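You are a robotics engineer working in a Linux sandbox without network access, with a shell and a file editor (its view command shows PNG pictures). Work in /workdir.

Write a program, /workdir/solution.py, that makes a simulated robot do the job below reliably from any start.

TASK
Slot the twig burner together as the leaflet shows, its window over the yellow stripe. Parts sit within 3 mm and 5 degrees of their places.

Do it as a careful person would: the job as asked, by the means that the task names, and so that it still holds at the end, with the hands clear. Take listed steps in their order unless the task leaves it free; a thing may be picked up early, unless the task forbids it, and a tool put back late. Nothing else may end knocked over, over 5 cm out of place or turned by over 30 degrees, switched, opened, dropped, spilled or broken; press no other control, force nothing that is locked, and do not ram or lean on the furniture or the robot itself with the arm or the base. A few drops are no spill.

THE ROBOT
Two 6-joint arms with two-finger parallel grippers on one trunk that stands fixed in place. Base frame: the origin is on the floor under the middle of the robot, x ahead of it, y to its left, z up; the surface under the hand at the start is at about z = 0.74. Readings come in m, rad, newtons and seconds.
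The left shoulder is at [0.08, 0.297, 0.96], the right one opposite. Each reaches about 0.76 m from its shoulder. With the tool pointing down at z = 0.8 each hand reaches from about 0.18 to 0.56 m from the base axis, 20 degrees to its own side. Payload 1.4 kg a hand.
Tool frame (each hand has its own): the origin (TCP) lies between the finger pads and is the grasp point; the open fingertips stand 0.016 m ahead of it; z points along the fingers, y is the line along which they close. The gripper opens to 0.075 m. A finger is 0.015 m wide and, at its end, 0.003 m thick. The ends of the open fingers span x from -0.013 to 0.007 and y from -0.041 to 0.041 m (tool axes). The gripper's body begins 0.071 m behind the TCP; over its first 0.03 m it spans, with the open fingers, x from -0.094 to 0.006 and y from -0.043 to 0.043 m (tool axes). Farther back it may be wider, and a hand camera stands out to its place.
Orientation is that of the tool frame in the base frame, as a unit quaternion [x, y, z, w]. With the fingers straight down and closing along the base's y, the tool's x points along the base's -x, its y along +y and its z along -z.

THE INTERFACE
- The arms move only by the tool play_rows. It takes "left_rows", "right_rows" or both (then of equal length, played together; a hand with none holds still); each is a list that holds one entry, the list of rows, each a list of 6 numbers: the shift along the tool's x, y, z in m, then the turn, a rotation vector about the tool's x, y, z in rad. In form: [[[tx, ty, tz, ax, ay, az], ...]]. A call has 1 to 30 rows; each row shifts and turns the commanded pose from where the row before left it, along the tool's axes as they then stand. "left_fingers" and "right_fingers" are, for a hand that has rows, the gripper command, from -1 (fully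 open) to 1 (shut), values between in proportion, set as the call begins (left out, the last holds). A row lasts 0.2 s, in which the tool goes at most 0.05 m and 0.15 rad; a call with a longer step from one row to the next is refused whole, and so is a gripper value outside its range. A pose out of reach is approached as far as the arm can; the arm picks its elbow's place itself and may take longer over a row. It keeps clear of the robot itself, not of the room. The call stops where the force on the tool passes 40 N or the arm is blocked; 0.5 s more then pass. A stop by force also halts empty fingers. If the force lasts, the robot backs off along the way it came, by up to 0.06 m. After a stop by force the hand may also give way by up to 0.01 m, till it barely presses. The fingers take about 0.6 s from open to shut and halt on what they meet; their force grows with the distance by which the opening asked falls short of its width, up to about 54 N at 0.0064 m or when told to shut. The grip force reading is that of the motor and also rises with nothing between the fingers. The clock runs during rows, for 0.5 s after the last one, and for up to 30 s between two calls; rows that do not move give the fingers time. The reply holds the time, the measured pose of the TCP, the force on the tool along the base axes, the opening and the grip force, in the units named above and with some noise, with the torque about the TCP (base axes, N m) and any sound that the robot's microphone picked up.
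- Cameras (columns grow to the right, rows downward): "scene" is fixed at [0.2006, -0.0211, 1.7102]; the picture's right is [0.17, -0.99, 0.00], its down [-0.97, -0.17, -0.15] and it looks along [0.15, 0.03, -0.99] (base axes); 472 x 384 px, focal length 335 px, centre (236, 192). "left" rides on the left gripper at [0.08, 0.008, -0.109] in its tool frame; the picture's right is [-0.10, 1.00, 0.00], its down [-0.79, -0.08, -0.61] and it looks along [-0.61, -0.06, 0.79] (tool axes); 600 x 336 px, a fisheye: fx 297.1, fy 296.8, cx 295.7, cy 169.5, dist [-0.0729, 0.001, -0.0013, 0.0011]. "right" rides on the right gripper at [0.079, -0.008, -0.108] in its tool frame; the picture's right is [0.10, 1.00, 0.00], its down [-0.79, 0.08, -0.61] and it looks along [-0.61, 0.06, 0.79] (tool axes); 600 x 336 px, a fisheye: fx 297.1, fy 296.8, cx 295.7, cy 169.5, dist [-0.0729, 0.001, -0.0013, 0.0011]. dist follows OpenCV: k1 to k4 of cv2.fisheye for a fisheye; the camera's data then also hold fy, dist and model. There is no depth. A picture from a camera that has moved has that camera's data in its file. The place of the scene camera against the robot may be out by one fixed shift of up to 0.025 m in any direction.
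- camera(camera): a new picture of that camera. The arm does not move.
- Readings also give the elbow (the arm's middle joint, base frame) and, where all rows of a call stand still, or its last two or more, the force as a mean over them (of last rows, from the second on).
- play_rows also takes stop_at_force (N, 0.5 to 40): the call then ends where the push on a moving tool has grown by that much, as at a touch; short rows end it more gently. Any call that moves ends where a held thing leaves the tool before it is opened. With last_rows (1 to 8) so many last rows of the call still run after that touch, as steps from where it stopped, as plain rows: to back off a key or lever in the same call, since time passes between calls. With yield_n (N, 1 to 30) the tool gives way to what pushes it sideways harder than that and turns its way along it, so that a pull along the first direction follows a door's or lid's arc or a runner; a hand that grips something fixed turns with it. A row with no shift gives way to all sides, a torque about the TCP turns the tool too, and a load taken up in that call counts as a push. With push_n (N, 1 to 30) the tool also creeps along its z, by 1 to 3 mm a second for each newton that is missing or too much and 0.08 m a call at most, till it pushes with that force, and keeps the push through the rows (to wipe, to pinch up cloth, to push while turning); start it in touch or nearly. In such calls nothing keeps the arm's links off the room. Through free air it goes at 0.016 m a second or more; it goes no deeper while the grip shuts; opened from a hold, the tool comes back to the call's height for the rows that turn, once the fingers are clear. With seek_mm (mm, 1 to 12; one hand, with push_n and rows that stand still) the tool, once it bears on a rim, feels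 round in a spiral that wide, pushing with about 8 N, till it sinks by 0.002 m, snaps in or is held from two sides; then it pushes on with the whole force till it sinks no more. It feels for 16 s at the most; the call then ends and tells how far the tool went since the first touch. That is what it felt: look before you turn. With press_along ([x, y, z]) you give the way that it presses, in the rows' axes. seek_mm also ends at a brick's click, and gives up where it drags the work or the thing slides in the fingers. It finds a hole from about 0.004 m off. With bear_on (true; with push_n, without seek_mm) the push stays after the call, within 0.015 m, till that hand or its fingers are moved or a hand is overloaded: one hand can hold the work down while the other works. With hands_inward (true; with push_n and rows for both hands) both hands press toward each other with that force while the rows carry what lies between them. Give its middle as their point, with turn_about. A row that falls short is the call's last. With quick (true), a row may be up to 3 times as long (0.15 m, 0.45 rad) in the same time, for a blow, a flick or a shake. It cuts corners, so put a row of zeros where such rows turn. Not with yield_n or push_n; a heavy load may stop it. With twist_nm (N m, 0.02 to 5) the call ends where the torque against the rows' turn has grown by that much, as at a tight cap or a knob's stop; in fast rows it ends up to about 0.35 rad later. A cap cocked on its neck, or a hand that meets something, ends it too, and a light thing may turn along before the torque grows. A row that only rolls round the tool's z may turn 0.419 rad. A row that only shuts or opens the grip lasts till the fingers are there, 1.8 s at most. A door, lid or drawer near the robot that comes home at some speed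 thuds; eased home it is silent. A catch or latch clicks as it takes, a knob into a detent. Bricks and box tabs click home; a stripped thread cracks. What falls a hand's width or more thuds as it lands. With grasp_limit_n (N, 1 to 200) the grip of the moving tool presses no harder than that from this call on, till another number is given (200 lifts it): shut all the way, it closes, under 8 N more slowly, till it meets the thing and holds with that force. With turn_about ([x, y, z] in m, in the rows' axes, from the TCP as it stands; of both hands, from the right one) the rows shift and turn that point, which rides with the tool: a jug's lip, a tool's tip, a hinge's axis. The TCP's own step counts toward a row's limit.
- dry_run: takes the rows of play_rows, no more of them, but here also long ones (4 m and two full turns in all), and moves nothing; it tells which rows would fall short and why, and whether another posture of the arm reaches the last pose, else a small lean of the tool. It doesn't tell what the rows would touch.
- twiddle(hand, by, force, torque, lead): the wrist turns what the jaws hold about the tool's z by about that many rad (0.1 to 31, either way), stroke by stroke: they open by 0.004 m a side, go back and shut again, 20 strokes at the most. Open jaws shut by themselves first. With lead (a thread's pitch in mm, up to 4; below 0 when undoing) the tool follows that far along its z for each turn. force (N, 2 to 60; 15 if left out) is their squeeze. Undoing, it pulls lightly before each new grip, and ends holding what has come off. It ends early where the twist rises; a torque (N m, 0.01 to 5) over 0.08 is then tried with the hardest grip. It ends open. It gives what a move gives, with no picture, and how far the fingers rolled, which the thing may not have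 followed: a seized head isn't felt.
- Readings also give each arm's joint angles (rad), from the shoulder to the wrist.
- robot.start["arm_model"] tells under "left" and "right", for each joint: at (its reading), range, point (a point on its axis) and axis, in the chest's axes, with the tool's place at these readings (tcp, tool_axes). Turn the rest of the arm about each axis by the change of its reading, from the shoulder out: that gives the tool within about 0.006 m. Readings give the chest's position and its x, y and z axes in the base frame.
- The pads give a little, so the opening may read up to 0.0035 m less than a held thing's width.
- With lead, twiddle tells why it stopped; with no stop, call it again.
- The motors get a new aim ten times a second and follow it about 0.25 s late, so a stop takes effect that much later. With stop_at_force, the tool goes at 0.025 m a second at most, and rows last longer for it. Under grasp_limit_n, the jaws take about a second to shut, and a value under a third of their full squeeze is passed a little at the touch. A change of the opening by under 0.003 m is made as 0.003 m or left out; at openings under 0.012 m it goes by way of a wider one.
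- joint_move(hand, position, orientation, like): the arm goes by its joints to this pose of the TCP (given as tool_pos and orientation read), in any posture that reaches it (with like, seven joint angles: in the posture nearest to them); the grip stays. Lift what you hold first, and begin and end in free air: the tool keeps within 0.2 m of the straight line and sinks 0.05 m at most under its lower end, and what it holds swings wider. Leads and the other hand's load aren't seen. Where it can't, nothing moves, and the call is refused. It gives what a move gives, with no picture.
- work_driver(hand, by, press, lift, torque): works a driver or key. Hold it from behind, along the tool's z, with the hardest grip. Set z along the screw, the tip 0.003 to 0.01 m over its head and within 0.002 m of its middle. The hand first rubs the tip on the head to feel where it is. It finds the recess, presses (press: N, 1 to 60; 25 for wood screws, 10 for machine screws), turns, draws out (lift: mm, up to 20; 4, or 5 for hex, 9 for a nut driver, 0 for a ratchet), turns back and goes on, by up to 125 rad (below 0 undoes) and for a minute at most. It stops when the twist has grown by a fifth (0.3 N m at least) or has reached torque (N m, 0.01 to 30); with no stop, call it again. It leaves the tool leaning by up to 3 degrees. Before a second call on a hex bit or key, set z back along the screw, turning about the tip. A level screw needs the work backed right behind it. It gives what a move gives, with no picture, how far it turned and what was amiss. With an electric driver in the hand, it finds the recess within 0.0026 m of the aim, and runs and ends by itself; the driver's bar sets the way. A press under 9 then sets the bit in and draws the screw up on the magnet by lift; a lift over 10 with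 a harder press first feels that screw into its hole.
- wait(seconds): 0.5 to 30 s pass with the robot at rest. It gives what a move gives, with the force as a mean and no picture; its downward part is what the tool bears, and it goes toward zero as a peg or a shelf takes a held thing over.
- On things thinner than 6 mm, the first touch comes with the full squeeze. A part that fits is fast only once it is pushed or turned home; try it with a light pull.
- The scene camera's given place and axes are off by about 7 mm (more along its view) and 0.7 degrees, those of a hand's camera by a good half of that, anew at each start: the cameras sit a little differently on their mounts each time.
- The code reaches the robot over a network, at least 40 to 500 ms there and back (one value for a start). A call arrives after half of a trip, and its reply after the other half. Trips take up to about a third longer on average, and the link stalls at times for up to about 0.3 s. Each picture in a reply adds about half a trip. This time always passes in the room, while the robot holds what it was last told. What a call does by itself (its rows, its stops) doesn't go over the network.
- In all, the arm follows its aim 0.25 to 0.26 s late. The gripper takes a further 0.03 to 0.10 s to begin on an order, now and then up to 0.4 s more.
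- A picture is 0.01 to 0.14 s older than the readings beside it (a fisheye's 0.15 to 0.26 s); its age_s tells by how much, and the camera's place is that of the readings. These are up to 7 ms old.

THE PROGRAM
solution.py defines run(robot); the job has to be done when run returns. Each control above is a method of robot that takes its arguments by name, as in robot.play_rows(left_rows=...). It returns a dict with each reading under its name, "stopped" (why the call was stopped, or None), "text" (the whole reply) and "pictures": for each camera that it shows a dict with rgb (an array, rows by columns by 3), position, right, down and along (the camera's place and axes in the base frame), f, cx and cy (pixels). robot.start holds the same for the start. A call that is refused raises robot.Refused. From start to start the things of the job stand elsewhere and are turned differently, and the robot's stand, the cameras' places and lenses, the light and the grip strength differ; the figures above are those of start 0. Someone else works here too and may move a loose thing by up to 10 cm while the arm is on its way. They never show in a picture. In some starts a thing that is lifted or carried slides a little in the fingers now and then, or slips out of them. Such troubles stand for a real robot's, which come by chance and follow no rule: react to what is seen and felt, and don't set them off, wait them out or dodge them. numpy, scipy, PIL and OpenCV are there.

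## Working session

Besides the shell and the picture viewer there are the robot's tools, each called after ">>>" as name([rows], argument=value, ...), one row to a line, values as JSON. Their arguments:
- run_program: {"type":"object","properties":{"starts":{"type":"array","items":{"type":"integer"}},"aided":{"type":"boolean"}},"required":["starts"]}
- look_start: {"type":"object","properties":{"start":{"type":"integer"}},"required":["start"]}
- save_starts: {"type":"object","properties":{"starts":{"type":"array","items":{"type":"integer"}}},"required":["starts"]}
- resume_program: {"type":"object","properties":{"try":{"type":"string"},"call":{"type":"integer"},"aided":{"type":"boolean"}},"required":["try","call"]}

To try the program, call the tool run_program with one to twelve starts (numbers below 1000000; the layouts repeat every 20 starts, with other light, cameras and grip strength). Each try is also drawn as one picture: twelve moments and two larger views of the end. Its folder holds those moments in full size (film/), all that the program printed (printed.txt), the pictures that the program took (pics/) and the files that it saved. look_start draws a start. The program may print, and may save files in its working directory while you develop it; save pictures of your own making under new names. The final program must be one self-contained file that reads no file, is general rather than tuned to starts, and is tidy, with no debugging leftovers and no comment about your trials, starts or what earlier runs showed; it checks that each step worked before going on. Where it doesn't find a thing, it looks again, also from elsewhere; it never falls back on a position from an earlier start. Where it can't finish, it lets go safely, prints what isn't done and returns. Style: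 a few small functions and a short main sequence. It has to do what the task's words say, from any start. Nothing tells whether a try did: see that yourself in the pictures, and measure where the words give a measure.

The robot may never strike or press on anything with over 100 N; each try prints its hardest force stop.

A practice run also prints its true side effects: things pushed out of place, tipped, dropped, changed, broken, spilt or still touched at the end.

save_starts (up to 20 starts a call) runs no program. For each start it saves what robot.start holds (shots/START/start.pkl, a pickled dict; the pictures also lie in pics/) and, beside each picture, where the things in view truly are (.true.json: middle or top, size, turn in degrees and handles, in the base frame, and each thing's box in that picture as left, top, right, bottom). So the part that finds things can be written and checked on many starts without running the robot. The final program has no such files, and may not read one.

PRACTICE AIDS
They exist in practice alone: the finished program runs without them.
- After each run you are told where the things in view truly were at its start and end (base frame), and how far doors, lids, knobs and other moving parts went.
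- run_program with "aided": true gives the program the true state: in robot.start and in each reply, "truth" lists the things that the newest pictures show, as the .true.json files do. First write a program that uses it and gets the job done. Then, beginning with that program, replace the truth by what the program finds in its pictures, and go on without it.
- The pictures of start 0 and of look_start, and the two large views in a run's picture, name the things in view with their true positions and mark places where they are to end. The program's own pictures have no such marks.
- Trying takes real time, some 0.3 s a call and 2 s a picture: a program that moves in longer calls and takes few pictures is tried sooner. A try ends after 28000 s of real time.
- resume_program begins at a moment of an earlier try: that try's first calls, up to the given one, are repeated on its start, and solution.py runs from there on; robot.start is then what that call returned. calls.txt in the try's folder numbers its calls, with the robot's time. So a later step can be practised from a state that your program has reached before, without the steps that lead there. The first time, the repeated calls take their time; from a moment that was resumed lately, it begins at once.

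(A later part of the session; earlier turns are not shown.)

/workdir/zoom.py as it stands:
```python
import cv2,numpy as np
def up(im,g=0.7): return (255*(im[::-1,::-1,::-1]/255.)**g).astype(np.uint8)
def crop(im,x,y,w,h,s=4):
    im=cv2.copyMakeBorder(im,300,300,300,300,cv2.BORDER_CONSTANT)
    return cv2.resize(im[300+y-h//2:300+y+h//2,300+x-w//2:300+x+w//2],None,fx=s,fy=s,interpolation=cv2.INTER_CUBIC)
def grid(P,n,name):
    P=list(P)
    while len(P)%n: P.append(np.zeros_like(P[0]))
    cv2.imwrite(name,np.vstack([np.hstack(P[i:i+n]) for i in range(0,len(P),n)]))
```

```bash
cd /workdir && cat src/10_shape.py src/15_parts.py src/20_picture.py src/30_belief.py src/55_search.py devtail.py build.py
```

```text
# ---------------------------------------------------------------- shapes (mm)

def rectangle(u0, u1, v0, v1):
    return [(u0, v0), (u1, v0), (u1, v1), (u0, v1)]


def mirrored(half):
    """A symmetric outline from its right half, given from the bottom up."""
    return list(half) + [(-u, v) for u, v in half[::-1]]


def prism(outline, low, high, axes='xyz', holes=()):
    """The faces of an outline with holes that is drawn out along the last of the axes."""
    basis = np.array([np.eye(3)['xyz'.index(a)] for a in axes])
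    loops = [np.array(outline, float)] + [np.array(hole[::-1], float) for hole in holes]
    below, above = ([np.c_[loop, np.full(len(loop), w)] @ basis for loop in loops] for w in (low, high))
    faces = [above, [loop[::-1] for loop in below]]
    for a, b in zip(below, above):
        faces += [[np.array([a[i - 1], a[i], b[i], b[i - 1]])] for i in range(len(a))]
    return faces if np.linalg.det(basis) > 0 else [[loop[::-1] for loop in face] for face in faces]


def block(x0, x1, y0, y1, z0, z1):
    return prism(rectangle(x0, x1, y0, y1), z0, z1)


class Shape:
    """Flat faces, which hide what lies behind them, and short pieces of their edges, which are looked for."""

    def __init__(self, faces, plain=(), piece=7):
        loops = [(i, loop * MM) for i, face in enumerate(list(faces) + list(plain)) for loop in face]
        self.a = np.vstack([loop for _, loop in loops])
        self.b = np.vstack([np.roll(loop, -1, 0) for _, loop in loops])
        self.face = np.concatenate([np.full(len(loop), i) for i, loop in loops])
        self.first = np.flatnonzero(np.diff(self.face, prepend=-1))
        self.normal = unit(np.add.reduceat(np.cross(self.a, self.b), self.first))
        self.middle, self.half = (self.a.max(0) + self.a.min(0)) / 2, np.ptp(self.a, axis=0) / 2
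        self.radius = np.linalg.norm(self.a - self.middle, axis=1).max()
        gap = np.abs(self.a[:, None] - self.b).sum(2) + np.abs(self.b[:, None] - self.a).sum(2)
        self.beside = np.where(gap.min(1) < 1e-7, self.face[gap.argmin(1)], -1)
        length = np.linalg.norm(self.b - self.a, axis=1) / MM
        flat = (np.sum(self.normal[self.face] * self.normal[self.beside], 1) > 0.97) & (self.beside >= 0)
        wanted = (self.face < len(faces)) & (self.face > self.beside) & (length > 1.5) & ~flat
        count = np.where(wanted, np.ceil(length / piece), 0).astype(int)
        self.edge = np.repeat(np.arange(len(count)), count)
        self.share = np.concatenate([(np.arange(n) + 0.5) / max(n, 1) for n in count])
        along = (self.b - self.a)[self.edge]
        self.point = self.a[self.edge] + along * self.share[:, None]
        self.reach = along / count[self.edge, None] / 2

    def hides(self, eye, points):
        """Which of the points lie behind this shape, seen from the eye (all in its own frame)."""
        hidden = np.zeros(len(points), bool)
        rays = points - eye
        near = np.linalg.norm(np.cross(unit(rays), self.middle - eye), axis=1) < self.radius
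        height = np.sum((eye - self.a[self.first]) * self.normal, 1)
        front = height > 0
        if not near.any() or not front.any():
            return hidden
        rays, use = rays[near], front[self.face]
        depth = -height[front] / np.minimum(rays @ self.normal[front].T, -1e-12)
        ahead = depth < 1 - 0.4 * MM / np.linalg.norm(rays, axis=1, keepdims=True)
        a, b = self.a[use] - eye, self.b[use] - eye
        across = np.cross(rays, (0.31, 0.52, 0.79))
        above_a, above_b = across @ a.T > 0, across @ b.T > 0
        crossing = (above_a != above_b) & ((rays @ np.cross(a, b).T > 0) == above_a)
        starts = np.flatnonzero(np.diff(self.face[use], prepend=-1))
        hidden[near] = (np.logical_xor.reduceat(crossing, starts, axis=1) & ahead).any(1)
        return hidden


STRIPE = (-70.85, -60.85, -30, 30)


def sheet(half, holes=()):
    return Shape(prism(mirrored(half), -1.5, 1.5, 'xzy', holes), piece=6)


def foot_shape():
    holes = [rectangle(-41.6, 41.6, *y) for y in ((-43.2, -29.2), (-26.5, 26.5), (29.2, 43.2))]
    holes += [rectangle(-25.7, 25.7, y - 2, y + 2) for y in (-48.05, 48.05)]
    stripe = [np.c_[rectangle(*STRIPE), np.full(4, 12.05)]]
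    return Shape(prism(rectangle(-75, 75, -75, 75), 0, 12, holes=holes) + [stripe], block(-44, 44, -52, 52, 0, 4))


def grate_shape():
    gaps = [rectangle(x - 3.5, x + 3.5, -22.3, 22.3) for x in (np.arange(6) - 2.5) * 12.7]
    top = prism(rectangle(-41, 41, -26, 26), 18, 24, holes=gaps)
    rails = prism(mirrored([(22.3, 18), (22.3, 0), (26, 0), (26, 24)]), -41, 41, 'yzx')
    return Shape(top[:2] + top[6:] + [face for face in rails if face[0][:, 2].min() < 18], piece=6)


def flue_shape():
    holes = [rectangle(-31, 31, -24.7, 24.7)] + [rectangle(-19, 19, y - 2.5, y + 2.5) for y in (-48, 48)]
    faces = prism(rectangle(-58, 58, -58, 58), 0, 3, holes=holes)
    for half, (low, high), axes in ((33.9, (24.7, 27.7), 'xzy'), (24.7, (31, 33.9), 'yzx')):
        wall = mirrored([(half, 3), (half, 20), (4, 20), (2, 16), (2, 12)])
        faces += prism(wall, low, high, axes) + prism(wall, -high, -low, axes)
    return Shape(faces, piece=6)


def comb_shape(length, width, height, slots, gap):
    outline = [(-width / 2, 0), (width / 2, 0), (width / 2, height)]
    for y in sorted(slots, reverse=True):
        outline += [(y + gap / 2, height), (y + gap / 2, 6), (y - gap / 2, 6), (y - gap / 2, height)]
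    return Shape(prism(outline + [(-width / 2, height)], -length / 2, length / 2, 'yzx'))


def hand_shape(opening):
    """The two fingers, whose edges are looked for, and the rest of the hand, which only hides things."""
    def ring(side, z, near, far):
        inner = opening / 2 + 0.2 - 0.052 * z
        return np.array([(7.35, inner, z), (7.35, opening / 2 + near, z), (0.922 * z - 17.2, opening / 2 + far, z),
                         (0.922 * z - 17.2, inner, z)]) * (1, side, 1)

    fingers, rest = [], block(-94, 8, -50, 50, -101, -66) + block(-78, -10, -34, 34, -270, -101)
    for side in (1, -1):
        rings = [ring(side, 13.9, 2.95, 2), ring(side, -12.6, 7.5, 3.5), ring(side, -50, 22.8, 8)]
        loops = [rings[0]] + [np.array([a[i], a[i - 1], b[i - 1], b[i]]) for a, b in zip(rings, rings[1:]) for i in range(4)]
        fingers += [[loop[::side]] for loop in loops]
        rest += block(-90, 8, *sorted((side * (opening / 2 + 2), side * (opening / 2 + 24))), -66, -50)
    return Shape(fingers, rest + block(-20, 12, -65, 65, -80, -64) + block(68, 94, -20, 20, -135, -114), piece=4)


SIDE_PLATE = [(23, 0), (25, 3.5), (25, 7), (62, 7), (62, 117), (52, 117), (49.9, 111.5), (49.9, 62), (46.1, 62),
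              (46.1, 111.5), (44, 117), (18, 117), (18, 120.4), (16.5, 124)]
END_PLATE = [(44.1, 0), (46.1, 5.5), (46.1, 55.3), (49.9, 55.3), (49.9, 5.5), (51.9, 0), (62, 0), (62, 110)]
WINDOW = mirrored([(22, 18), (22, 51), (11, 62)])
LOWER_BAR = [(28, 0), (30, 5), (50, 5), (56, 17), (56, 33), (3.9, 33), (2, 28), (2, 17)]
UPPER_BAR = [(2, 17), (2, 5), (3.9, 0), (22, 0), (24, 5), (50, 5), (56, 17), (56, 33)]



# ---------------------------------------------------------------- pictures

class Picture:
    """A picture with its lens."""

    def __init__(self, data):
        self.data = data
        axes = Rotation.from_matrix(np.array([data['right'], data['down'], data['along']]).T).as_matrix()
        self.given = pose(data['position'], axes)
        self.rgb = np.asarray(data['rgb'], np.float32)
        self.height, self.width = self.rgb.shape[:2]
        red, green, blue = np.moveaxis(255 * (self.rgb / 255) ** 2.2, 2, 0)
        tint = cv2.GaussianBlur(np.dstack([red - blue, red + blue - 2 * green]), (0, 0), 0.7)
        self.tones = np.dstack([(red + green + blue) / 3, tint[..., 0] * 0.7, tint[..., 1] * 0.3])

    def project(self, points):
        """Pixels of points that are given in the camera's frame."""
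        d, flat = self.data, points[..., :2]
        if 'dist' not in d:
            return flat / np.maximum(points[..., 2:], 1e-3) * d['f'] + (d['cx'], d['cy'])
        radius = np.linalg.norm(flat, axis=-1, keepdims=True) + 1e-12
        angle = np.arctan2(radius, points[..., 2:])
        bent = angle * np.polyval(np.r_[d['dist'][::-1], 1], np.minimum(angle, 1.5) ** 2)
        return flat / radius * bent * (d['f'], d['fy']) + (d['cx'], d['cy'])

    def shows(self, pixels, border=3):
        u, v = pixels[..., 0], pixels[..., 1]
        inside = (u > border) & (v > border) & (u < self.width - 1 - border) & (v < self.height - 1 - border)
        if 'dist' in self.data:
            inside &= np.hypot(u - self.data['cx'], v - self.data['cy']) < 296 - border
        return inside

    def read(self, image, pixels):
        flat = pixels.reshape(len(pixels), -1, 2).astype(np.float32)
        values = cv2.remap(image, flat, None, cv2.INTER_LINEAR, borderMode=cv2.BORDER_REPLICATE)
        return values.reshape(pixels.shape[:-1] + image.shape[2:])


class Edges:
    """The edge pieces of a shape that a picture should show, and the steps of tone found across each."""

    def __init__(self, picture, shape, place, others):
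        """`place` is the shape's pose in the camera's frame; `others` lists shapes with such poses."""
        eye = inverse(place)[:3, 3]
        sight = unit(eye - shape.point)
        faces = np.c_[shape.face[shape.edge], shape.beside[shape.edge]]
        facing = np.where(faces >= 0, np.sum(shape.normal[faces] * sight[:, None], 2), -1)
        points = carry(place, shape.point)
        pixel = picture.project(points)
        along = picture.project(carry(place, shape.point + shape.reach)) - pixel
        keep = np.flatnonzero((facing.max(1) > 0.02) & picture.shows(pixel) & (np.linalg.norm(along, axis=1) > 1))
        for other, other_place in others:
            back = inverse(other_place)
            keep = keep[~other.hides(back[:3, 3], carry(back, points[keep]))]
        self.picture, self.index, self.pixel, self.along = picture, keep, pixel[keep], along[keep]
        self.across = unit(self.along) @ np.array([[0, 1], [-1, 0]])
        moved = [picture.project(points[keep] + 1e-5 * axis) for axis in place[:3, :3].T]
        slope = np.stack([np.sum((m - self.pixel) * self.across, 1) / 1e-5 for m in moved], 1)
        self.slope = np.c_[slope, np.cross(shape.point[keep], slope)]

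    def search(self, span, most=6):
        """Finds the strongest steps within `span` pixels of each piece."""
        offsets = np.arange(-np.ceil(span) - 3, np.ceil(span) + 3.1, 0.5)
        grid = (self.pixel[:, None, None] + offsets[:, None, None] * self.across[:, None, None]
                + np.linspace(-0.8, 0.8, 5)[:, None] * self.along[:, None, None])
        profile = self.picture.read(self.picture.tones, grid).mean(2)
        change = 2 * gaussian_filter1d(profile, 1.2, axis=1, order=1)
        size = np.linalg.norm(change, axis=2) * self.picture.shows(grid[:, :, 2], 1)
        level = 2.2 * gaussian_filter1d(profile[..., 0], 3, axis=1)[:, 1:-1] + 6
        before, here, after = size[:, :-2], size[:, 1:-1], size[:, 2:]
        peaks = np.where((here > before) & (here >= after) & (before > 0) & (after > 0), here / level, 0)
        spot = offsets[1:-1] + 0.25 * (before - after) / np.minimum(before - 2 * here + after, -1e-9)
        order = np.argsort(-peaks, axis=1)[:, :most]
        self.size = np.take_along_axis(peaks, order, 1)
        self.offset = np.where(self.size > 0, np.take_along_axis(spot, order, 1), 1e3)
        self.worth = self.size ** 3 / (self.size ** 3 + 0.02 ** 3)
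        self.worth *= np.sqrt(self.size / (self.size.max(1, keepdims=True) + 1e-9))

    def weights(self, steps, blur):
        miss = self.offset - (steps @ self.slope.T)[..., None]
        return miss, self.worth * np.exp(-0.5 * np.minimum((miss / blur) ** 2, 50))

    def match(self, spread, rng):
        """The step of the shape, drawn from the covariance `spread`, that best lays its edges on the picture's."""
        wide = np.sqrt(np.sum(self.slope @ spread * self.slope, 1))
        span = np.clip(3 * np.percentile(wide, 80), 3, 45)
        self.search(span, int(4 + span / 4))
        root = np.linalg.cholesky(spread + 1e-14 * np.eye(6))
        prior = np.linalg.inv(root @ root.T)
        blur = np.clip(span / 10, 0.8, 2.5)
        line = np.arange(-span - 3, span + 3, 0.5)
        table = np.log1p(4 * np.sum(self.worth[:, None] * np.exp(-0.5 * ((self.offset[:, None] - line[:, None]) / blur) ** 2), 2))
        draws = rng.normal(size=(int(300 * span), 6))
        cell = np.clip((draws @ (self.slope @ root).T - line[0]) * 2 + 0.5, 0, len(line) - 1).astype(int)
        rough = table[np.arange(len(table)), cell].sum(1) / 4 - 0.5 * np.sum(draws ** 2, 1)
        steps = np.vstack([np.zeros(6), draws[np.argsort(-rough)[:30]] @ root.T])
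        for blur in np.r_[np.geomspace(blur, 0.6, 7), 0.6, 0.6]:
            miss, near = self.weights(steps, blur)
            share = near / (near.sum(2, keepdims=True) + 0.15)
            firm = np.einsum('hn,ni,nj->hij', share.sum(2), self.slope, self.slope, optimize=True) / (2 * blur) ** 2
            pull = np.sum(share * miss, 2) @ self.slope / (2 * blur) ** 2 - steps @ prior
            steps = steps + np.linalg.solve(firm + prior, pull[..., None])[..., 0]
        miss, near = self.weights(steps, 0.6)
        score = np.log1p(4 * near.sum(2)).sum(1) / 4 - 0.5 * np.sum(steps @ prior * steps, 1)
        best = score.argmax()
        self.step, self.firm = steps[best], firm[best]
        self.share = near[best] / (near[best].sum(1, keepdims=True) + 0.15)
        self.quality = self.share.sum(1).mean()
        apart = np.sqrt(np.mean(((steps - self.step) @ self.slope.T) ** 2, 1)) > 1
        self.lead = score[best] - score[apart].max(initial=-np.inf)



# ---------------------------------------------------------------- what is known, and how well

def doubt(shift, turn):
    """Six standard deviations from one or three in mm and one or three in degrees."""
    return np.r_[np.broadcast_to(shift, 3) * MM, np.broadcast_to(turn, 3) * DEG]


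class Belief:
    """A Kalman filter over the errors of the arms and of the bodies' poses."""

    def __init__(self):
        self.cover = np.zeros((0, 0))
        self.members = []

    def enrol(self, member, doubts):
        first = len(self.cover)
        self.cover = block_diag(self.cover, np.diag(np.square(doubts)))
        self.members.append(member)
        return np.arange(first, len(self.cover))

    def slopes(self, cells=(), values=None):
        """How six numbers change with each of the errors."""
        result = np.zeros((6, len(self.cover)))
        result[:, list(cells)] = np.eye(6, len(cells)) if values is None else values
        return result

    def spread(self, slopes):
        return slopes @ self.cover @ slopes.T

    def rewrite(self, cells, slopes, fresh):
        """Makes the errors in these cells a linear function of all errors, plus a fresh covariance."""
        self.cover[cells] = slopes @ self.cover
        self.cover[:, cells] = self.cover @ slopes.T
        self.cover[np.ix_(cells, cells)] += fresh

    def learn(self, expect, seen, firm):
        """Takes in a pose seen with the information `firm`; `expect` gives the believed pose and its slopes."""
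        total = np.zeros(len(self.cover))
        for _ in range(3):
            place, slopes = expect()
            gain = self.cover @ slopes.T @ np.linalg.solve(np.eye(6) + firm @ self.spread(slopes), firm)
            change = gain @ (slopes @ total - step_of(inverse(seen) @ place)) - total
            total += change
            for member in self.members:
                member.correct(change[member.cells])
        self.cover -= gain @ slopes @ self.cover
        self.cover = (self.cover + self.cover.T) / 2


class Body:
    """A rigid thing on the table or in a hand. Its frame lies under its middle, x along its length."""

    def __init__(self, belief, name, shape, wooden=False, stripe=None):
        self.belief, self.name, self.shape, self.wooden, self.stripe = belief, name, shape, wooden, stripe
        self.holder, self.place = None, None
        self.cells = belief.enrol(self, np.zeros(6))

    def correct(self, step):
        if self.place is not None:
            self.place = stepped(self.place, step)

    @property
    def pose(self):
        return self.holder.tool @ self.place if self.holder else self.place

    @property
    def box(self):
        return self.pose @ pose(self.shape.middle), self.shape.half

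    def slopes(self):
        own = self.belief.slopes(self.cells, adjoint(self.pose))
        return own + self.holder.slopes() if self.holder else own

    def put(self, place, doubts, on=None):
        """Believes it to be at this place in the base frame, or in the frame of the body that it stands on."""
        self.holder, self.place = None, place if on is None else on.pose @ place
        slopes = self.belief.slopes() if on is None else adjoint(inverse(self.place)) @ on.slopes()
        self.belief.rewrite(self.cells, slopes, np.diag(doubts ** 2))

    def loosen(self, doubts, frame=np.eye(4)):
        """Allows for shifts and turns along the axes of a frame that is given in its own."""
        lever = adjoint(frame) * doubts
        self.belief.cover[np.ix_(self.cells, self.cells)] += lever @ lever.T

    def hand_to(self, holder):
        """From now on it moves with this arm, or with none."""
        now, slopes = self.pose, self.slopes() - (holder.slopes() if holder else 0)
        self.holder, self.place = holder, inverse(holder.tool) @ now if holder else now
        self.belief.rewrite(self.cells, adjoint(inverse(now)) @ slopes, 0)


# ---------------------------------------------------------------- searching the table

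CELL = 2.5 * MM
MAP = np.stack(np.meshgrid(np.arange(0.12, 0.82, CELL), np.arange(-0.52, 0.52, CELL), [TABLE], indexing='ij'), -1)[:, :, 0]


class Chart:
    """A picture laid out as maps of level planes over the table, leaving out what known shapes cover."""

    def __init__(self, picture, camera, covers):
        self.picture, self.back, self.levels = picture, inverse(camera), {}
        self.free = np.ones(picture.rgb.shape[:2], np.float32)
        for points in covers:
            points = carry(self.back, points)
            if np.any(points[:, 2] > 0.02):
                outline = cv2.convexHull(np.int32(picture.project(points[points[:, 2] > 0.02])))
                cv2.fillConvexPoly(self.free, outline, 0)

    def level(self, height):
        """The tones at this height, where they count, and the direction of their edges as a doubled angle."""
        if height not in self.levels:
            points = carry(self.back, MAP + height * Z)
            pixels = self.picture.project(points)
            tones = self.picture.read(self.picture.tones, pixels)
            shown = self.picture.read(self.free, pixels) * self.picture.shows(pixels) * (points[..., 2] > 0)
            bright = cv2.GaussianBlur(tones[..., :1], (0, 0), 1.5)[..., None] + 6
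            down, along = np.gradient(cv2.GaussianBlur(tones, (0, 0), 0.5), axis=(0, 1))
            slope = (down + 1j * along) / bright
            grain = (slope ** 2).sum(2) / ((np.abs(slope) ** 2).sum(2) + 0.06 ** 2) * shown
            self.levels[height] = tones, shown, cv2.GaussianBlur(np.dstack([grain.real, grain.imag]), (0, 0), 0.7)
        return self.levels[height]

    def warmth(self, patch, turn):
        """For each place, how much of a patch (x0, x1, y0, y1 in mm) round it is wooden or yellow."""
        tones, shown, _ = self.level(0.016)
        warm = np.clip(tones[..., 1] / (tones[..., 0] + 3) * 2.5 - 0.3, 0, 1) * shown
        spots = (np.linspace(*patch[:2], 40)[:, None] + 1j * np.linspace(*patch[2:], 40)).ravel() * MM
        return gathered(warm, spots * turn, 1 / len(spots))

    def find(self, body, riders):
        """How well a body with the parts that stand in it fits at best, and its pose on the table there."""
        points, reaches = upper_edges([(body.shape, np.eye(4))] + [(part.shape, part.berth.place) for part in riders])
        heights, half = np.round(points[:, 2] / 0.008) * 0.008, body.shape.half / MM
        best = (-1, None)
        for yaw in np.arange(-180, 180, 5) if body.stripe else np.arange(-90, 90, 5):
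            turn = np.exp(1j * yaw * DEG)
            warm = np.minimum(self.warmth((-half[0], half[0], -half[1], half[1]), turn), 0.3)
            score = 0.3 * self.warmth(body.stripe, turn) - 0.25 if body.stripe else warm - 0.3 if body.wooden else -warm
            normals = -(reaches * turn) ** 2 / np.abs(reaches) / np.abs(reaches).sum()
            for height in set(heights):
                here, grain = heights == height, self.level(height)[2]
                spots = points[here] @ (1, 1j, 0) * turn
                score += gathered(grain[..., 0], spots, normals[here].real) + gathered(grain[..., 1], spots, normals[here].imag)
            if score.max() > best[0]:
                best = score.max(), pose(MAP.reshape(-1, 3)[score.argmax()], yaw * DEG * Z)
        return best

    def leaflet(self):
        """The middle of the leaflet's lower edge, with y along that edge."""
        tones, shown, _ = self.level(0)
        far = (MAP[..., 0] > 0.45) & (shown > 0.5)
        pale = tones[..., 0] - 3 * np.abs(tones[..., 1] - 0.03 * tones[..., 0])
        white = np.uint8(far & (pale > 0.65 * np.percentile(pale[far], 92)))
        white = cv2.morphologyEx(cv2.morphologyEx(white, cv2.MORPH_OPEN, np.ones((2, 2))), cv2.MORPH_CLOSE, np.ones((5, 5)))
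        labels, sizes = cv2.connectedComponentsWithStats(white)[1:3]
        spots = MAP[labels == 1 + sizes[1:, 4].argmax()][:, :2] @ (1, 1j)
        rims = []
        for yaw in np.arange(-30, 30.1, 1) * DEG:
            turned = spots * np.exp(-1j * yaw)
            front = np.percentile(turned.real, 0.5)
            near = turned.imag[turned.real < front + 0.012]
            rims.append((len(near), yaw, (front + 1j * (near.min() + near.max()) / 2) * np.exp(1j * yaw)))
        _, yaw, middle = max(rims, key=lambda rim: rim[0])
        return pose((middle.real, middle.imag, TABLE), yaw * Z)


def upper_edges(group):
    """Points on the edges that a group of shapes shows from above, and the edges' directions as x + iy."""
    points, reaches = [], []
    for shape, place in group:
        seen = np.maximum(shape.normal[shape.face[shape.edge], 2], shape.normal[shape.beside[shape.edge], 2]) > 0.9
        for other, other_place in group:
            back = inverse(other_place)
            seen &= ~other.hides(carry(back, 2 * Z), carry(back @ place, shape.point))
        points += [carry(place, shape.point + share * shape.reach)[seen] for share in (-2 / 3, 0, 2 / 3)]
        reaches += [shape.reach[seen]] * 3
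    return np.vstack(points), np.vstack(reaches) @ (1, 1j, 0)


def gathered(image, spots, weights):
    """For each cell of a map, the weighted sum of the map at these spots (x + iy) round it."""
    radius = int(np.abs(spots).max() / CELL) + 2
    cells, kernel = np.round(spots / CELL) + radius * (1 + 1j), np.zeros((2 * radius + 1,) * 2, np.float32)
    np.add.at(kernel, (cells.real.astype(int), cells.imag.astype(int)), weights)
    return cv2.filter2D(np.float32(image), -1, kernel, borderType=cv2.BORDER_CONSTANT)


# ================================================================ development only
import pickle, time, traceback, base64, zlib
np.set_printoptions(precision=1, suppress=True, linewidth=220)
DEV = dict(calls=0, pics=0, looks=[], marks=[], bench=None, log=open('log.txt', 'w'), truth={})
def say(*a): print(*a, file=DEV['log'], flush=True)
def snapshot(b):
    def keep(o): return {k: (v.copy() if isinstance(v, np.ndarray) else v) for k, v in vars(o).items() if isinstance(v, (np.ndarray, float, int, bool, str)) or v is None}
    A = [dict(keep(a), chain=keep(a.chain), reply={k: v for k, v in a.reply.items() if k not in ('pictures', 'truth', 'arm_model')}, held=a.held and a.held.name) for a in b.arms]
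    B = [dict(keep(o), holder=o.holder and o.holder.side, at=None if not getattr(o, 'berth', None) else 'seat' if o.done else 'slot') for o in [b.foot] + b.combs + b.parts + [b.leaflet, b.overhead]]
    return dict(arms=A, bodies=B, cover=b.belief.cover.copy(), extra=keep(b))
def restore(b, s):
    bodies = [b.foot] + b.combs + b.parts + [b.leaflet, b.overhead]
    for a, d in zip(b.arms, s['arms']):
        d = dict(d); vars(a.chain).update(d.pop('chain')); held = d.pop('held')
        vars(a).update({k: (v.copy() if isinstance(v, np.ndarray) else v) for k, v in d.items()}); a.held = next((o for o in bodies if o.name == held), None); a.shape = hand_shape(a.opening / MM)
    for o, d in zip(bodies, s['bodies']):
        vars(o).update({k: v for k, v in d.items() if k == 'place'}); o.holder = next((a for a in b.arms if a.side == d['holder']), None)
        if isinstance(o, Part): o.berth = getattr(o, d['at']) if d.get('at') else None if 'at' in d or d['taken'] and not d['done'] else o.seat if d['done'] else o.slot
    b.belief.cover = s['cover'].copy(); vars(b).update(s['extra'])
def checkpoint(b, name):
    DEV['marks'].append((name, DEV['calls'], snapshot(b))); say('== mark', name, 'call', DEV['calls'])
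def note(tag, arm, part):
    b = DEV['bench']; e = step_of(inverse(facing(part, part.seat)) @ part.pose)
    sd = np.sqrt(np.diag(b.belief.spread(adjoint(inverse(part.pose)) @ (part.slopes() - b.foot.slopes()))))
    g = step_of(pose(part.height * Z) @ inverse(pose(part.height * Z))) if not part.holder else None
    say('  >', tag, 'off', e[:3] / MM, e[3:] / DEG, 'sd', sd[:3] / MM, sd[3:] / DEG, 'F', np.array(arm.reply.get(arm.side + '_mean force', arm.reply[arm.side + '_contact_force'])), 'w', arm.opening, 'lag', (arm.read - arm.aim)[:3, 3] / MM,
        'tcp in part', (inverse(part.pose) @ arm.tool)[:3, 3] / MM, 'call', DEV['calls'])
class Spy:
    def __init__(s, robot): s.robot = robot; s.start = robot.start; s.Refused = robot.Refused
    def __getattr__(s, name):
        def call(**kw):
            r = getattr(s.robot, name)(**kw); DEV['calls'] += 1
            for x in r.get('truth') or []: DEV['truth'].setdefault(x['name'], {})[DEV['calls']] = DEV['truth'].get(x['name'], {}).get(DEV['calls'], []) + [x]
            if name == 'camera': DEV['pics'] += 1
            odd = [l for l in r['text'].split('\n') if not l.startswith(('left_', 'right_', 'time_s', 'chest', 'truth')) and 'joints allow' not in l]
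            if name != 'camera' and (r['stopped'] or any(odd)): say('  !', DEV['calls'], name, ' '.join(odd)[:200])
            return r
        return call
_snap, _sight = Bench.snap, Bench.sight
def snap(b, arm):
    p = _snap(b, arm); DEV['looks'].append(dict(call=DEV['calls'], side=arm.side, state=snapshot(b), data=p.data, seen=[]))
    say(''); print('look', len(DEV['looks']) - 1, arm.side[0], end=' ', file=DEV['log'])
    return p
def sight(b, picture, arm, body, *a, **k):
    b.last = None; before = inverse(arm.camera()[0]) @ (arm.tool if body is arm else body.pose)
    r = _sight(b, picture, arm, body, *a, **k); e = b.last
    d = step_of(inverse(before) @ inverse(arm.camera()[0]) @ (arm.tool if body is arm else body.pose))
    name = getattr(body, 'name', 'fingers')
    if e is not None:
        print(f"| {name} {'ok' if r else 'NO'} n{len(e.index)} q{e.quality:.2f} d{np.linalg.norm(d[:3]) / MM:.1f}/{np.linalg.norm(d[3:]) / DEG:.1f}", end=' ', file=DEV['log'])
        if DEV['looks']: DEV['looks'][-1]['seen'].append((name, r, e.pixel + e.across * (e.slope @ e.step)[:, None], e.along, e.share.sum(1)))
    return r
Bench.snap, Bench.sight = snap, sight
_say = say
def say(*a): _say('\n' + a[0], *a[1:]) if a[0] and DEV.get('open') else _say(*a); DEV['open'] = not a[0]
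_init = Bench.__init__
def init(b, robot):
    if RESUME:
        s = pickle.loads(zlib.decompress(base64.b64decode(RESUME))); robot.start = s['start']; DEV['calls'] = s['call']
    _init(b, robot); DEV['bench'] = b
    if RESUME: restore(b, s['state'])
Bench.__init__ = init
_run = run
def run(robot):
    spy = Spy(robot); t = time.process_time()
    try: (RESUME_RUN if RESUME else _run)(spy)
    except Exception: say('\n'.join(l for l in traceback.format_exc().split('\n') if 'File' in l or 'Error' in l or 'Trouble:' in l)); print(traceback.format_exc().split('\n')[-2])
    start = {k: v for k, v in spy.start.items() if k != 'truth'}
    pickle.dump(dict(start=start, looks=DEV['looks'], marks=DEV['marks'], truth=DEV['truth']), open('dev.pkl', 'wb'))
    print('calls', DEV['calls'], 'pics', DEV['pics'], 'cpu', round(time.process_time() - t))
"""build.py [final] | [resume TRY MARK script]"""
import sys,glob,pickle,base64,zlib,numpy as np
src=''.join(open(f).read() for f in sorted(glob.glob('/workdir/src/[0-8]*.py')))
if sys.argv[1:2]!=['final']:
    extra='RESUME = None\n'
    if sys.argv[1:2]==['resume']:
        d=pickle.load(open(glob.glob(f'/workdir/runs/{sys.argv[2]}*/dev.pkl')[0],'rb'))
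        name,call,state=[m for m in d['marks'] if m[0]==sys.argv[3]][-1]
        for p in d['start']['pictures'].values(): p['rgb']=np.zeros_like(p['rgb'])
        extra='RESUME = %r\nMARK = %r\n'%(base64.b64encode(zlib.compress(pickle.dumps(dict(start=d['start'],state=state,call=call)))).decode(),name)+open(sys.argv[4]).read()
        print('call',call)
    elif sys.argv[1:2]==['with']: extra+=open(sys.argv[2]).read()
    src+='\n'+extra+open('/workdir/devtail.py').read()
open('/workdir/solution.py','w').write(src); compile(src,'s','exec')
```

```bash
cd /workdir && cat lg sm fa st.py lay.py show.py res.py; ls runs | tail -15
```

```text
#!/bin/bash
grep -v '^look' runs/$1*/log.txt | grep . | sed 's/  */ /g; s/\[ /\[/g; s/ sd \[[^]]*\] \[[^]]*\]//' | cut -c1-${2:-200}
#!/usr/bin/env python3
"""sm RUN: one summary for each try"""
import sys,glob,re
for d in sorted(glob.glob(f'/workdir/runs/{sys.argv[1]}*'),key=lambda d:int(d.split('start')[1])):
    out=[];g=''
    for l in open(d+'/log.txt'):
        if l.startswith('== mark pick'): out.append('\n  ' if len(sys.argv)>2 else ' |'); out.append(''.join(w[0] for w in l.split()[3:-2]).upper()+'@'+l.split()[-1]+' ')
        elif l.startswith('  grip '): g=re.findall(r'[-\d.]+',l); g=f'{l.split()[1][0]}{g[1]}'+(f'/{g[2]}' if g[2]!='0' else '')+(f'L{g[3]}' if g[3]!='0' and '026' not in d else '')
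        elif '> gripped' in l: out.append(g)
        elif '> missed' in l: out.append('x')
        elif l.startswith('  search') and len(out): out.append(' S:'+l.split()[1][0]+re.findall(r'-?\d\.\d+',l)[0]+' ')
        elif l.startswith('  !'):
            m=re.search(r'\(row \d+: ([^;)]*)|hand\): ([^;]*)',l); t=(m.group(1) or m.group(2))[:26] if m else l[8:70].strip()
            if t not in ''.join(out[-3:]): out.append(' !'+l.split()[1]+' '+t+' ')
        elif 'liner tops' in l: out.append(' tops'+re.sub(r'\s+',' ',l[12:]).strip())
        elif l.startswith('  *'): out.append(' '+l.strip()+' ')
        elif 'Trouble:' in l or 'Error' in l: out.append(' ## '+l.strip()[-100:])
    print(d.split('/')[-1],''.join(out))
#!/usr/bin/env python3
"""fa RUN part-substring: the course of each fitting attempt"""
import sys,glob,re
for d in sorted(glob.glob(f'/workdir/runs/{sys.argv[1]}*'),key=lambda d:int(d.split('start')[1])):
    on=False;row=[];n=0
    for l in open(d+'/log.txt'):
        if l.startswith('== mark'): on=sys.argv[2] in l and 'fit' in l; name=l.split()[3][0]; n=0
        elif on and l.startswith('     ') and '[' in l:
            v=re.findall(r'\[([^]]*)\]',l); o=[float(x) for x in v[-1].split()]
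            row.append((l.split()[0][0] if l.split()[0][0].isalpha() else '')+'%.0f,%.0f,%.0f'%tuple(o))
        elif on and 'leans' in l: row.append('L%.1f/%.1f'%tuple(float(x) for x in l.split()[1:3]))
        elif on and ('> missed' in l or '> left' in l):
            n+=1
            if n<=int(sys.argv[3] if len(sys.argv)>3 else 3): print(d.split('start')[1],name,' '.join(row).replace('-0,','0,'),l.split()[1].upper()[0])
            row=[]
from dev import *
_t=open('/workdir/devtail.py').read(); exec(_t[_t.index('def restore'):_t.index('def checkpoint')])
def runof(run): return pickle.load(open(glob.glob(f'/workdir/runs/{run}*/dev.pkl')[0],'rb'))
def bench_at(run,look=-1,mark=None):
    d=runof(run)
    class R: start=d['start']
    b=Bench(R); restore(b,[m for m in d['marks'] if m[0]==mark][-1][2] if mark else d['looks'][look]['state']); return b
"""offline benches for the 20 layouts"""
from st import *
from t7 import things
RUNS={0:40,2:42,3:43,5:45,6:46,7:47,8:48,9:49,10:50,11:51,12:52,13:53}
def layout(i,errors=None):
    if i in RUNS: b=bench_at(f'026_start{RUNS[i]}',mark='pick fire grate')
    else:
        b=bench_at('026_start42',mark='pick fire grate'); T=things(i)
        at=lambda n,dy: pose((*T[n][0]['centre'][:2],TABLE),(T[n][0]['yaw']+dy)*DEG*Z)
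        b.foot.place=at('burner foot plate',90); b.parts[0].place=at('fire grate',90); b.parts[7].place=at('flue top',0)
        for c in b.combs: c.place=at(c.name,90); b.rack(c)
        if 'leaflet' in T: b.leaflet.place=at('leaflet',90)@pose((-0.1,0,0),24*DEG*Y)
        else: b.leaflet.place=pose((b.foot.place[0,3]+.2,b.foot.place[1,3],TABLE),24*DEG*Y)
    if errors is not None:
        rng=np.random.default_rng(errors)
        for a in b.arms: a.errors[:6]=rng.normal(size=6)*0.02*(errors>0); a.refresh()
    return b
def each(b):
    for p in b.parts:
        yield p
        p.place=b.foot.pose@p.seat; p.taken=p.done=True
if __name__=='__main__':
    for i in range(20):
        b=layout(i); out=[]
        for p in each(b):
            w=grips(b,p,b.foot.pose@p.seat)
            out.append((w[0][0].side[0]+'%d/%d/%d r%.2f g%d'%(*w[0][3][:4],w[0][3][4]*1e3) if w else '--').ljust(20))
        print(str(i).ljust(2),''.join(out))
"""show.py TRY looks... : overlays"""
import sys,glob,pickle,cv2,numpy as np
from zoom import grid
d=pickle.load(open(glob.glob(f'/workdir/runs/{sys.argv[1]}*/dev.pkl')[0],'rb')); out=[]
opt=dict(a.split('=') for a in sys.argv[2:] if '=' in a); s=float(opt.get('s',1.5)); raw='raw' in opt
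for i in [int(a) for a in sys.argv[2:] if '=' not in a]:
    L=d['looks'][i]; im=(255*(L['data']['rgb'][:,:,::-1]/255.)**float(opt.get('g',.7))).astype(np.uint8); im=cv2.resize(im,None,fx=s,fy=s,interpolation=cv2.INTER_CUBIC); c=None
    for name,r,px,al,sh in L['seen']:
        if opt.get('at','?') in name: c=px.mean(0)
        for p,a,w in zip(px,al,sh):
            if not raw: cv2.line(im,tuple(int(v) for v in ((p-.4*a+.5)*s-.5)*16),tuple(int(v) for v in ((p+.4*a+.5)*s-.5)*16),((0,255,0) if r else (0,255,255)) if w>.4 else (0,0,255),1,cv2.LINE_AA,4)
    if 'at' in opt:
        c=(300,168) if c is None else c; w,h=int(opt.get('w',800)),int(opt.get('h',640)); im=cv2.copyMakeBorder(im,h,h,w,w,0); x,y=int(c[0]*s+w/2),int(c[1]*s+h/2); im=im[y:y+h,x:x+w]
    im=np.ascontiguousarray(im[::-1,::-1]) if 'dist' in L['data'] else im; cv2.putText(im,str(i),(5,22),0,.7,(255,0,255),2); out.append(im)
grid(out,int(opt.get('n',2)),'/workdir/view/a.png')
def RESUME_RUN(robot):
    b = Bench(robot); what, name = MARK.split(' ', 1)
    parts = b.parts[[p.name for p in b.parts].index(name):]
    if what == 'fit':
        p = parts.pop(0); fit(b, Fitting(p, p.seat, inverse(b.foot.pose @ p.seat.place) @ facing(p, p.seat)))
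    if what == 'slip': seek(b, parts[0])
    for part in parts:
        checkpoint(b, 'pick ' + part.name)
        assemble(b, part)
    withdraw(b)
026_start52
026_start53
027_start0
028_start60
028_start63
028_start65
028_start70
028_start72
028_start73
028_start74
028_start75
028_start76
028_start77
028_start78
028_start79
```

```bash
cd /workdir && ./lg 028_start74 200 | head -80
```

```text
| fingers ok n110 q0.79 d5.3/0.3 | fingers ok n110 q0.73 d6.9/0.3 
 search scene foot plate 0.69 [360. 40. 0.]
 search scene liner comb 0.46 [492.5 -110. -5. ]
 search scene plate comb 0.55 [415. 222.5 0. ]
 search scene bar comb 0.32 [455. -387.5 -40. ]
 search scene flue top 0.63 [352.5 -200. -45. ]
 search scene fire grate 0.54 [202.5 -112.5 15. ]
 search left foot plate 0.52 [362.5 42.5 0. ]
| foot plate ok n278 q0.81 d8.5/3.7 
 search right foot plate 0.64 [370. 17.5 0. ]
| foot plate ok n278 q0.84 d8.3/0.5 
== mark pick fire grate call 13
 grip left (180, 30, -15, 0, 0.8, 0.0)
 search scene fire grate 0.55 [222.5 -132.5 15. ]
 grip left (180, 30, -15, 0, 0.8, 0.0)
 search scene fire grate 0.55 [222.5 -132.5 15. ]
 grip left (180, 30, -15, 0, 0.8, 0.0)
 search scene fire grate 0.55 [222.5 -132.5 15. ]
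 grip left (180, 30, -15, 0, 0.7, 0.0)
 grip left (0, -10, 0, 0, 0.6, 0.0)
 search scene fire grate 0.55 [220. -130. 15.]
 grip left (0, -10, 0, 0, 0.7, 0.0)
 search scene fire grate 0.55 [220. -130. 15.]
 grip left (0, -10, 0, 0, 0.7, 0.0)
 search scene fire grate 0.55 [220. -130. 15.]
 File "solution.py", line 1574, in run
 File "solution.py", line 1503, in run
 File "solution.py", line 1486, in assemble
 File "solution.py", line 1375, in pick
<run_path>.Trouble: the fire grate could not be taken up
```

```bash
cd /workdir && cat runs/028_start74/log.txt | cut -c1-200 | sed -n 14,60p; ls runs/028_start74; head -40 runs/028_start74/calls.txt | cut -c1-200
```

```text
look 3 r 
  search right foot plate 0.64 [370.   17.5   0. ]
| foot plate ok n278 q0.84 d8.3/0.5 
look 4 r | foot plate ok n299 q0.80 d5.2/0.3 | fingers ok n110 q0.76 d0.0/0.0 | liner comb ok n127 q0.74 d0.9/0.1 | plate comb ok n159 q0.75 d0.5/0.1 | bar comb NO n90 q0.39 d0.0/0.0 | flue top ok n34
== mark pick fire grate call 13
  grip left (180, 30, -15, 0, 0.8, 0.0)

look 5 l | foot plate ok n279 q0.82 d3.3/0.6 | fire grate NO n270 q0.38 d0.0/0.0 
look 6 s 
  search scene fire grate 0.55 [ 222.5 -132.5   15. ]
  grip left (180, 30, -15, 0, 0.8, 0.0)

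look 7 l | foot plate ok n279 q0.83 d0.3/0.1 | fire grate NO n266 q0.47 d0.0/0.0 
look 8 s 
  search scene fire grate 0.55 [ 222.5 -132.5   15. ]
  grip left (180, 30, -15, 0, 0.8, 0.0)

look 9 l | foot plate ok n281 q0.81 d0.4/0.1 | fire grate NO n257 q0.33 d0.0/0.0 
look 10 s 
  search scene fire grate 0.55 [ 222.5 -132.5   15. ]
  grip left (180, 30, -15, 0, 0.7, 0.0)

look 11 l | foot plate ok n275 q0.77 d1.8/0.3 | fire grate ok n252 q0.66 d0.6/1.5 
  grip left (0, -10, 0, 0, 0.6, 0.0)

look 12 l | foot plate ok n19 q0.82 d2.2/0.3 | fire grate ok n281 q0.64 d1.1/0.1 
look 13 l | fire grate ok n286 q0.60 d0.4/0.1 
look 14 l | fire grate NO n284 q0.50 d0.0/0.0 
look 15 s 
  search scene fire grate 0.55 [ 220. -130.   15.]
  grip left (0, -10, 0, 0, 0.7, 0.0)

look 16 l | foot plate ok n278 q0.81 d0.6/0.1 | fire grate NO n262 q0.30 d0.0/0.0 
look 17 s 
  search scene fire grate 0.55 [ 220. -130.   15.]
  grip left (0, -10, 0, 0, 0.7, 0.0)

look 18 l | foot plate ok n279 q0.83 d0.3/0.0 | fire grate NO n265 q0.48 d0.0/0.0 
look 19 s 
  search scene fire grate 0.55 [ 220. -130.   15.]
  File "solution.py", line 1574, in run
  File "solution.py", line 1503, in run
  File "solution.py", line 1486, in assemble
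  File "solution.py", line 1375, in pick
<run_path>.Trouble: the fire grate could not be taken up
calls.txt
dev.pkl
film
film.png
log.txt
pics
printed.txt
solution.py
1 2.3 s play_rows
2 5.8 s play_rows
3 6.2 s camera
4 19.1 s play_rows
5 19.5 s camera
6 23.8 s play_rows
7 24.2 s camera
8 27.4 s play_rows
9 31.9 s play_rows
10 32.3 s camera
11 36.6 s play_rows
12 37.0 s camera
13 40.2 s play_rows
14 46.4 s play_rows
15 46.8 s camera
16 49.8 s play_rows
17 55.2 s play_rows
18 55.6 s camera
19 62.5 s play_rows
20 62.9 s camera
21 65.9 s play_rows
22 71.2 s play_rows
23 71.6 s camera
24 78.2 s play_rows
25 78.7 s camera
26 81.7 s play_rows
27 87.0 s play_rows
28 87.5 s camera
29 93.8 s play_rows
30 94.2 s camera
31 97.1 s play_rows
32 97.5 s camera
33 99.3 s play_rows
34 100.6 s play_rows
35 101.9 s play_rows
36 102.3 s camera
37 104.0 s play_rows
38 105.3 s play_rows
39 106.7 s play_rows
40 108.0 s play_rows
```

```bash
cd /workdir && python3 show.py 028_start74 5 7 11 14 s=3 at=grate w=700 h=560 n=2
```

```text
(no output)
```

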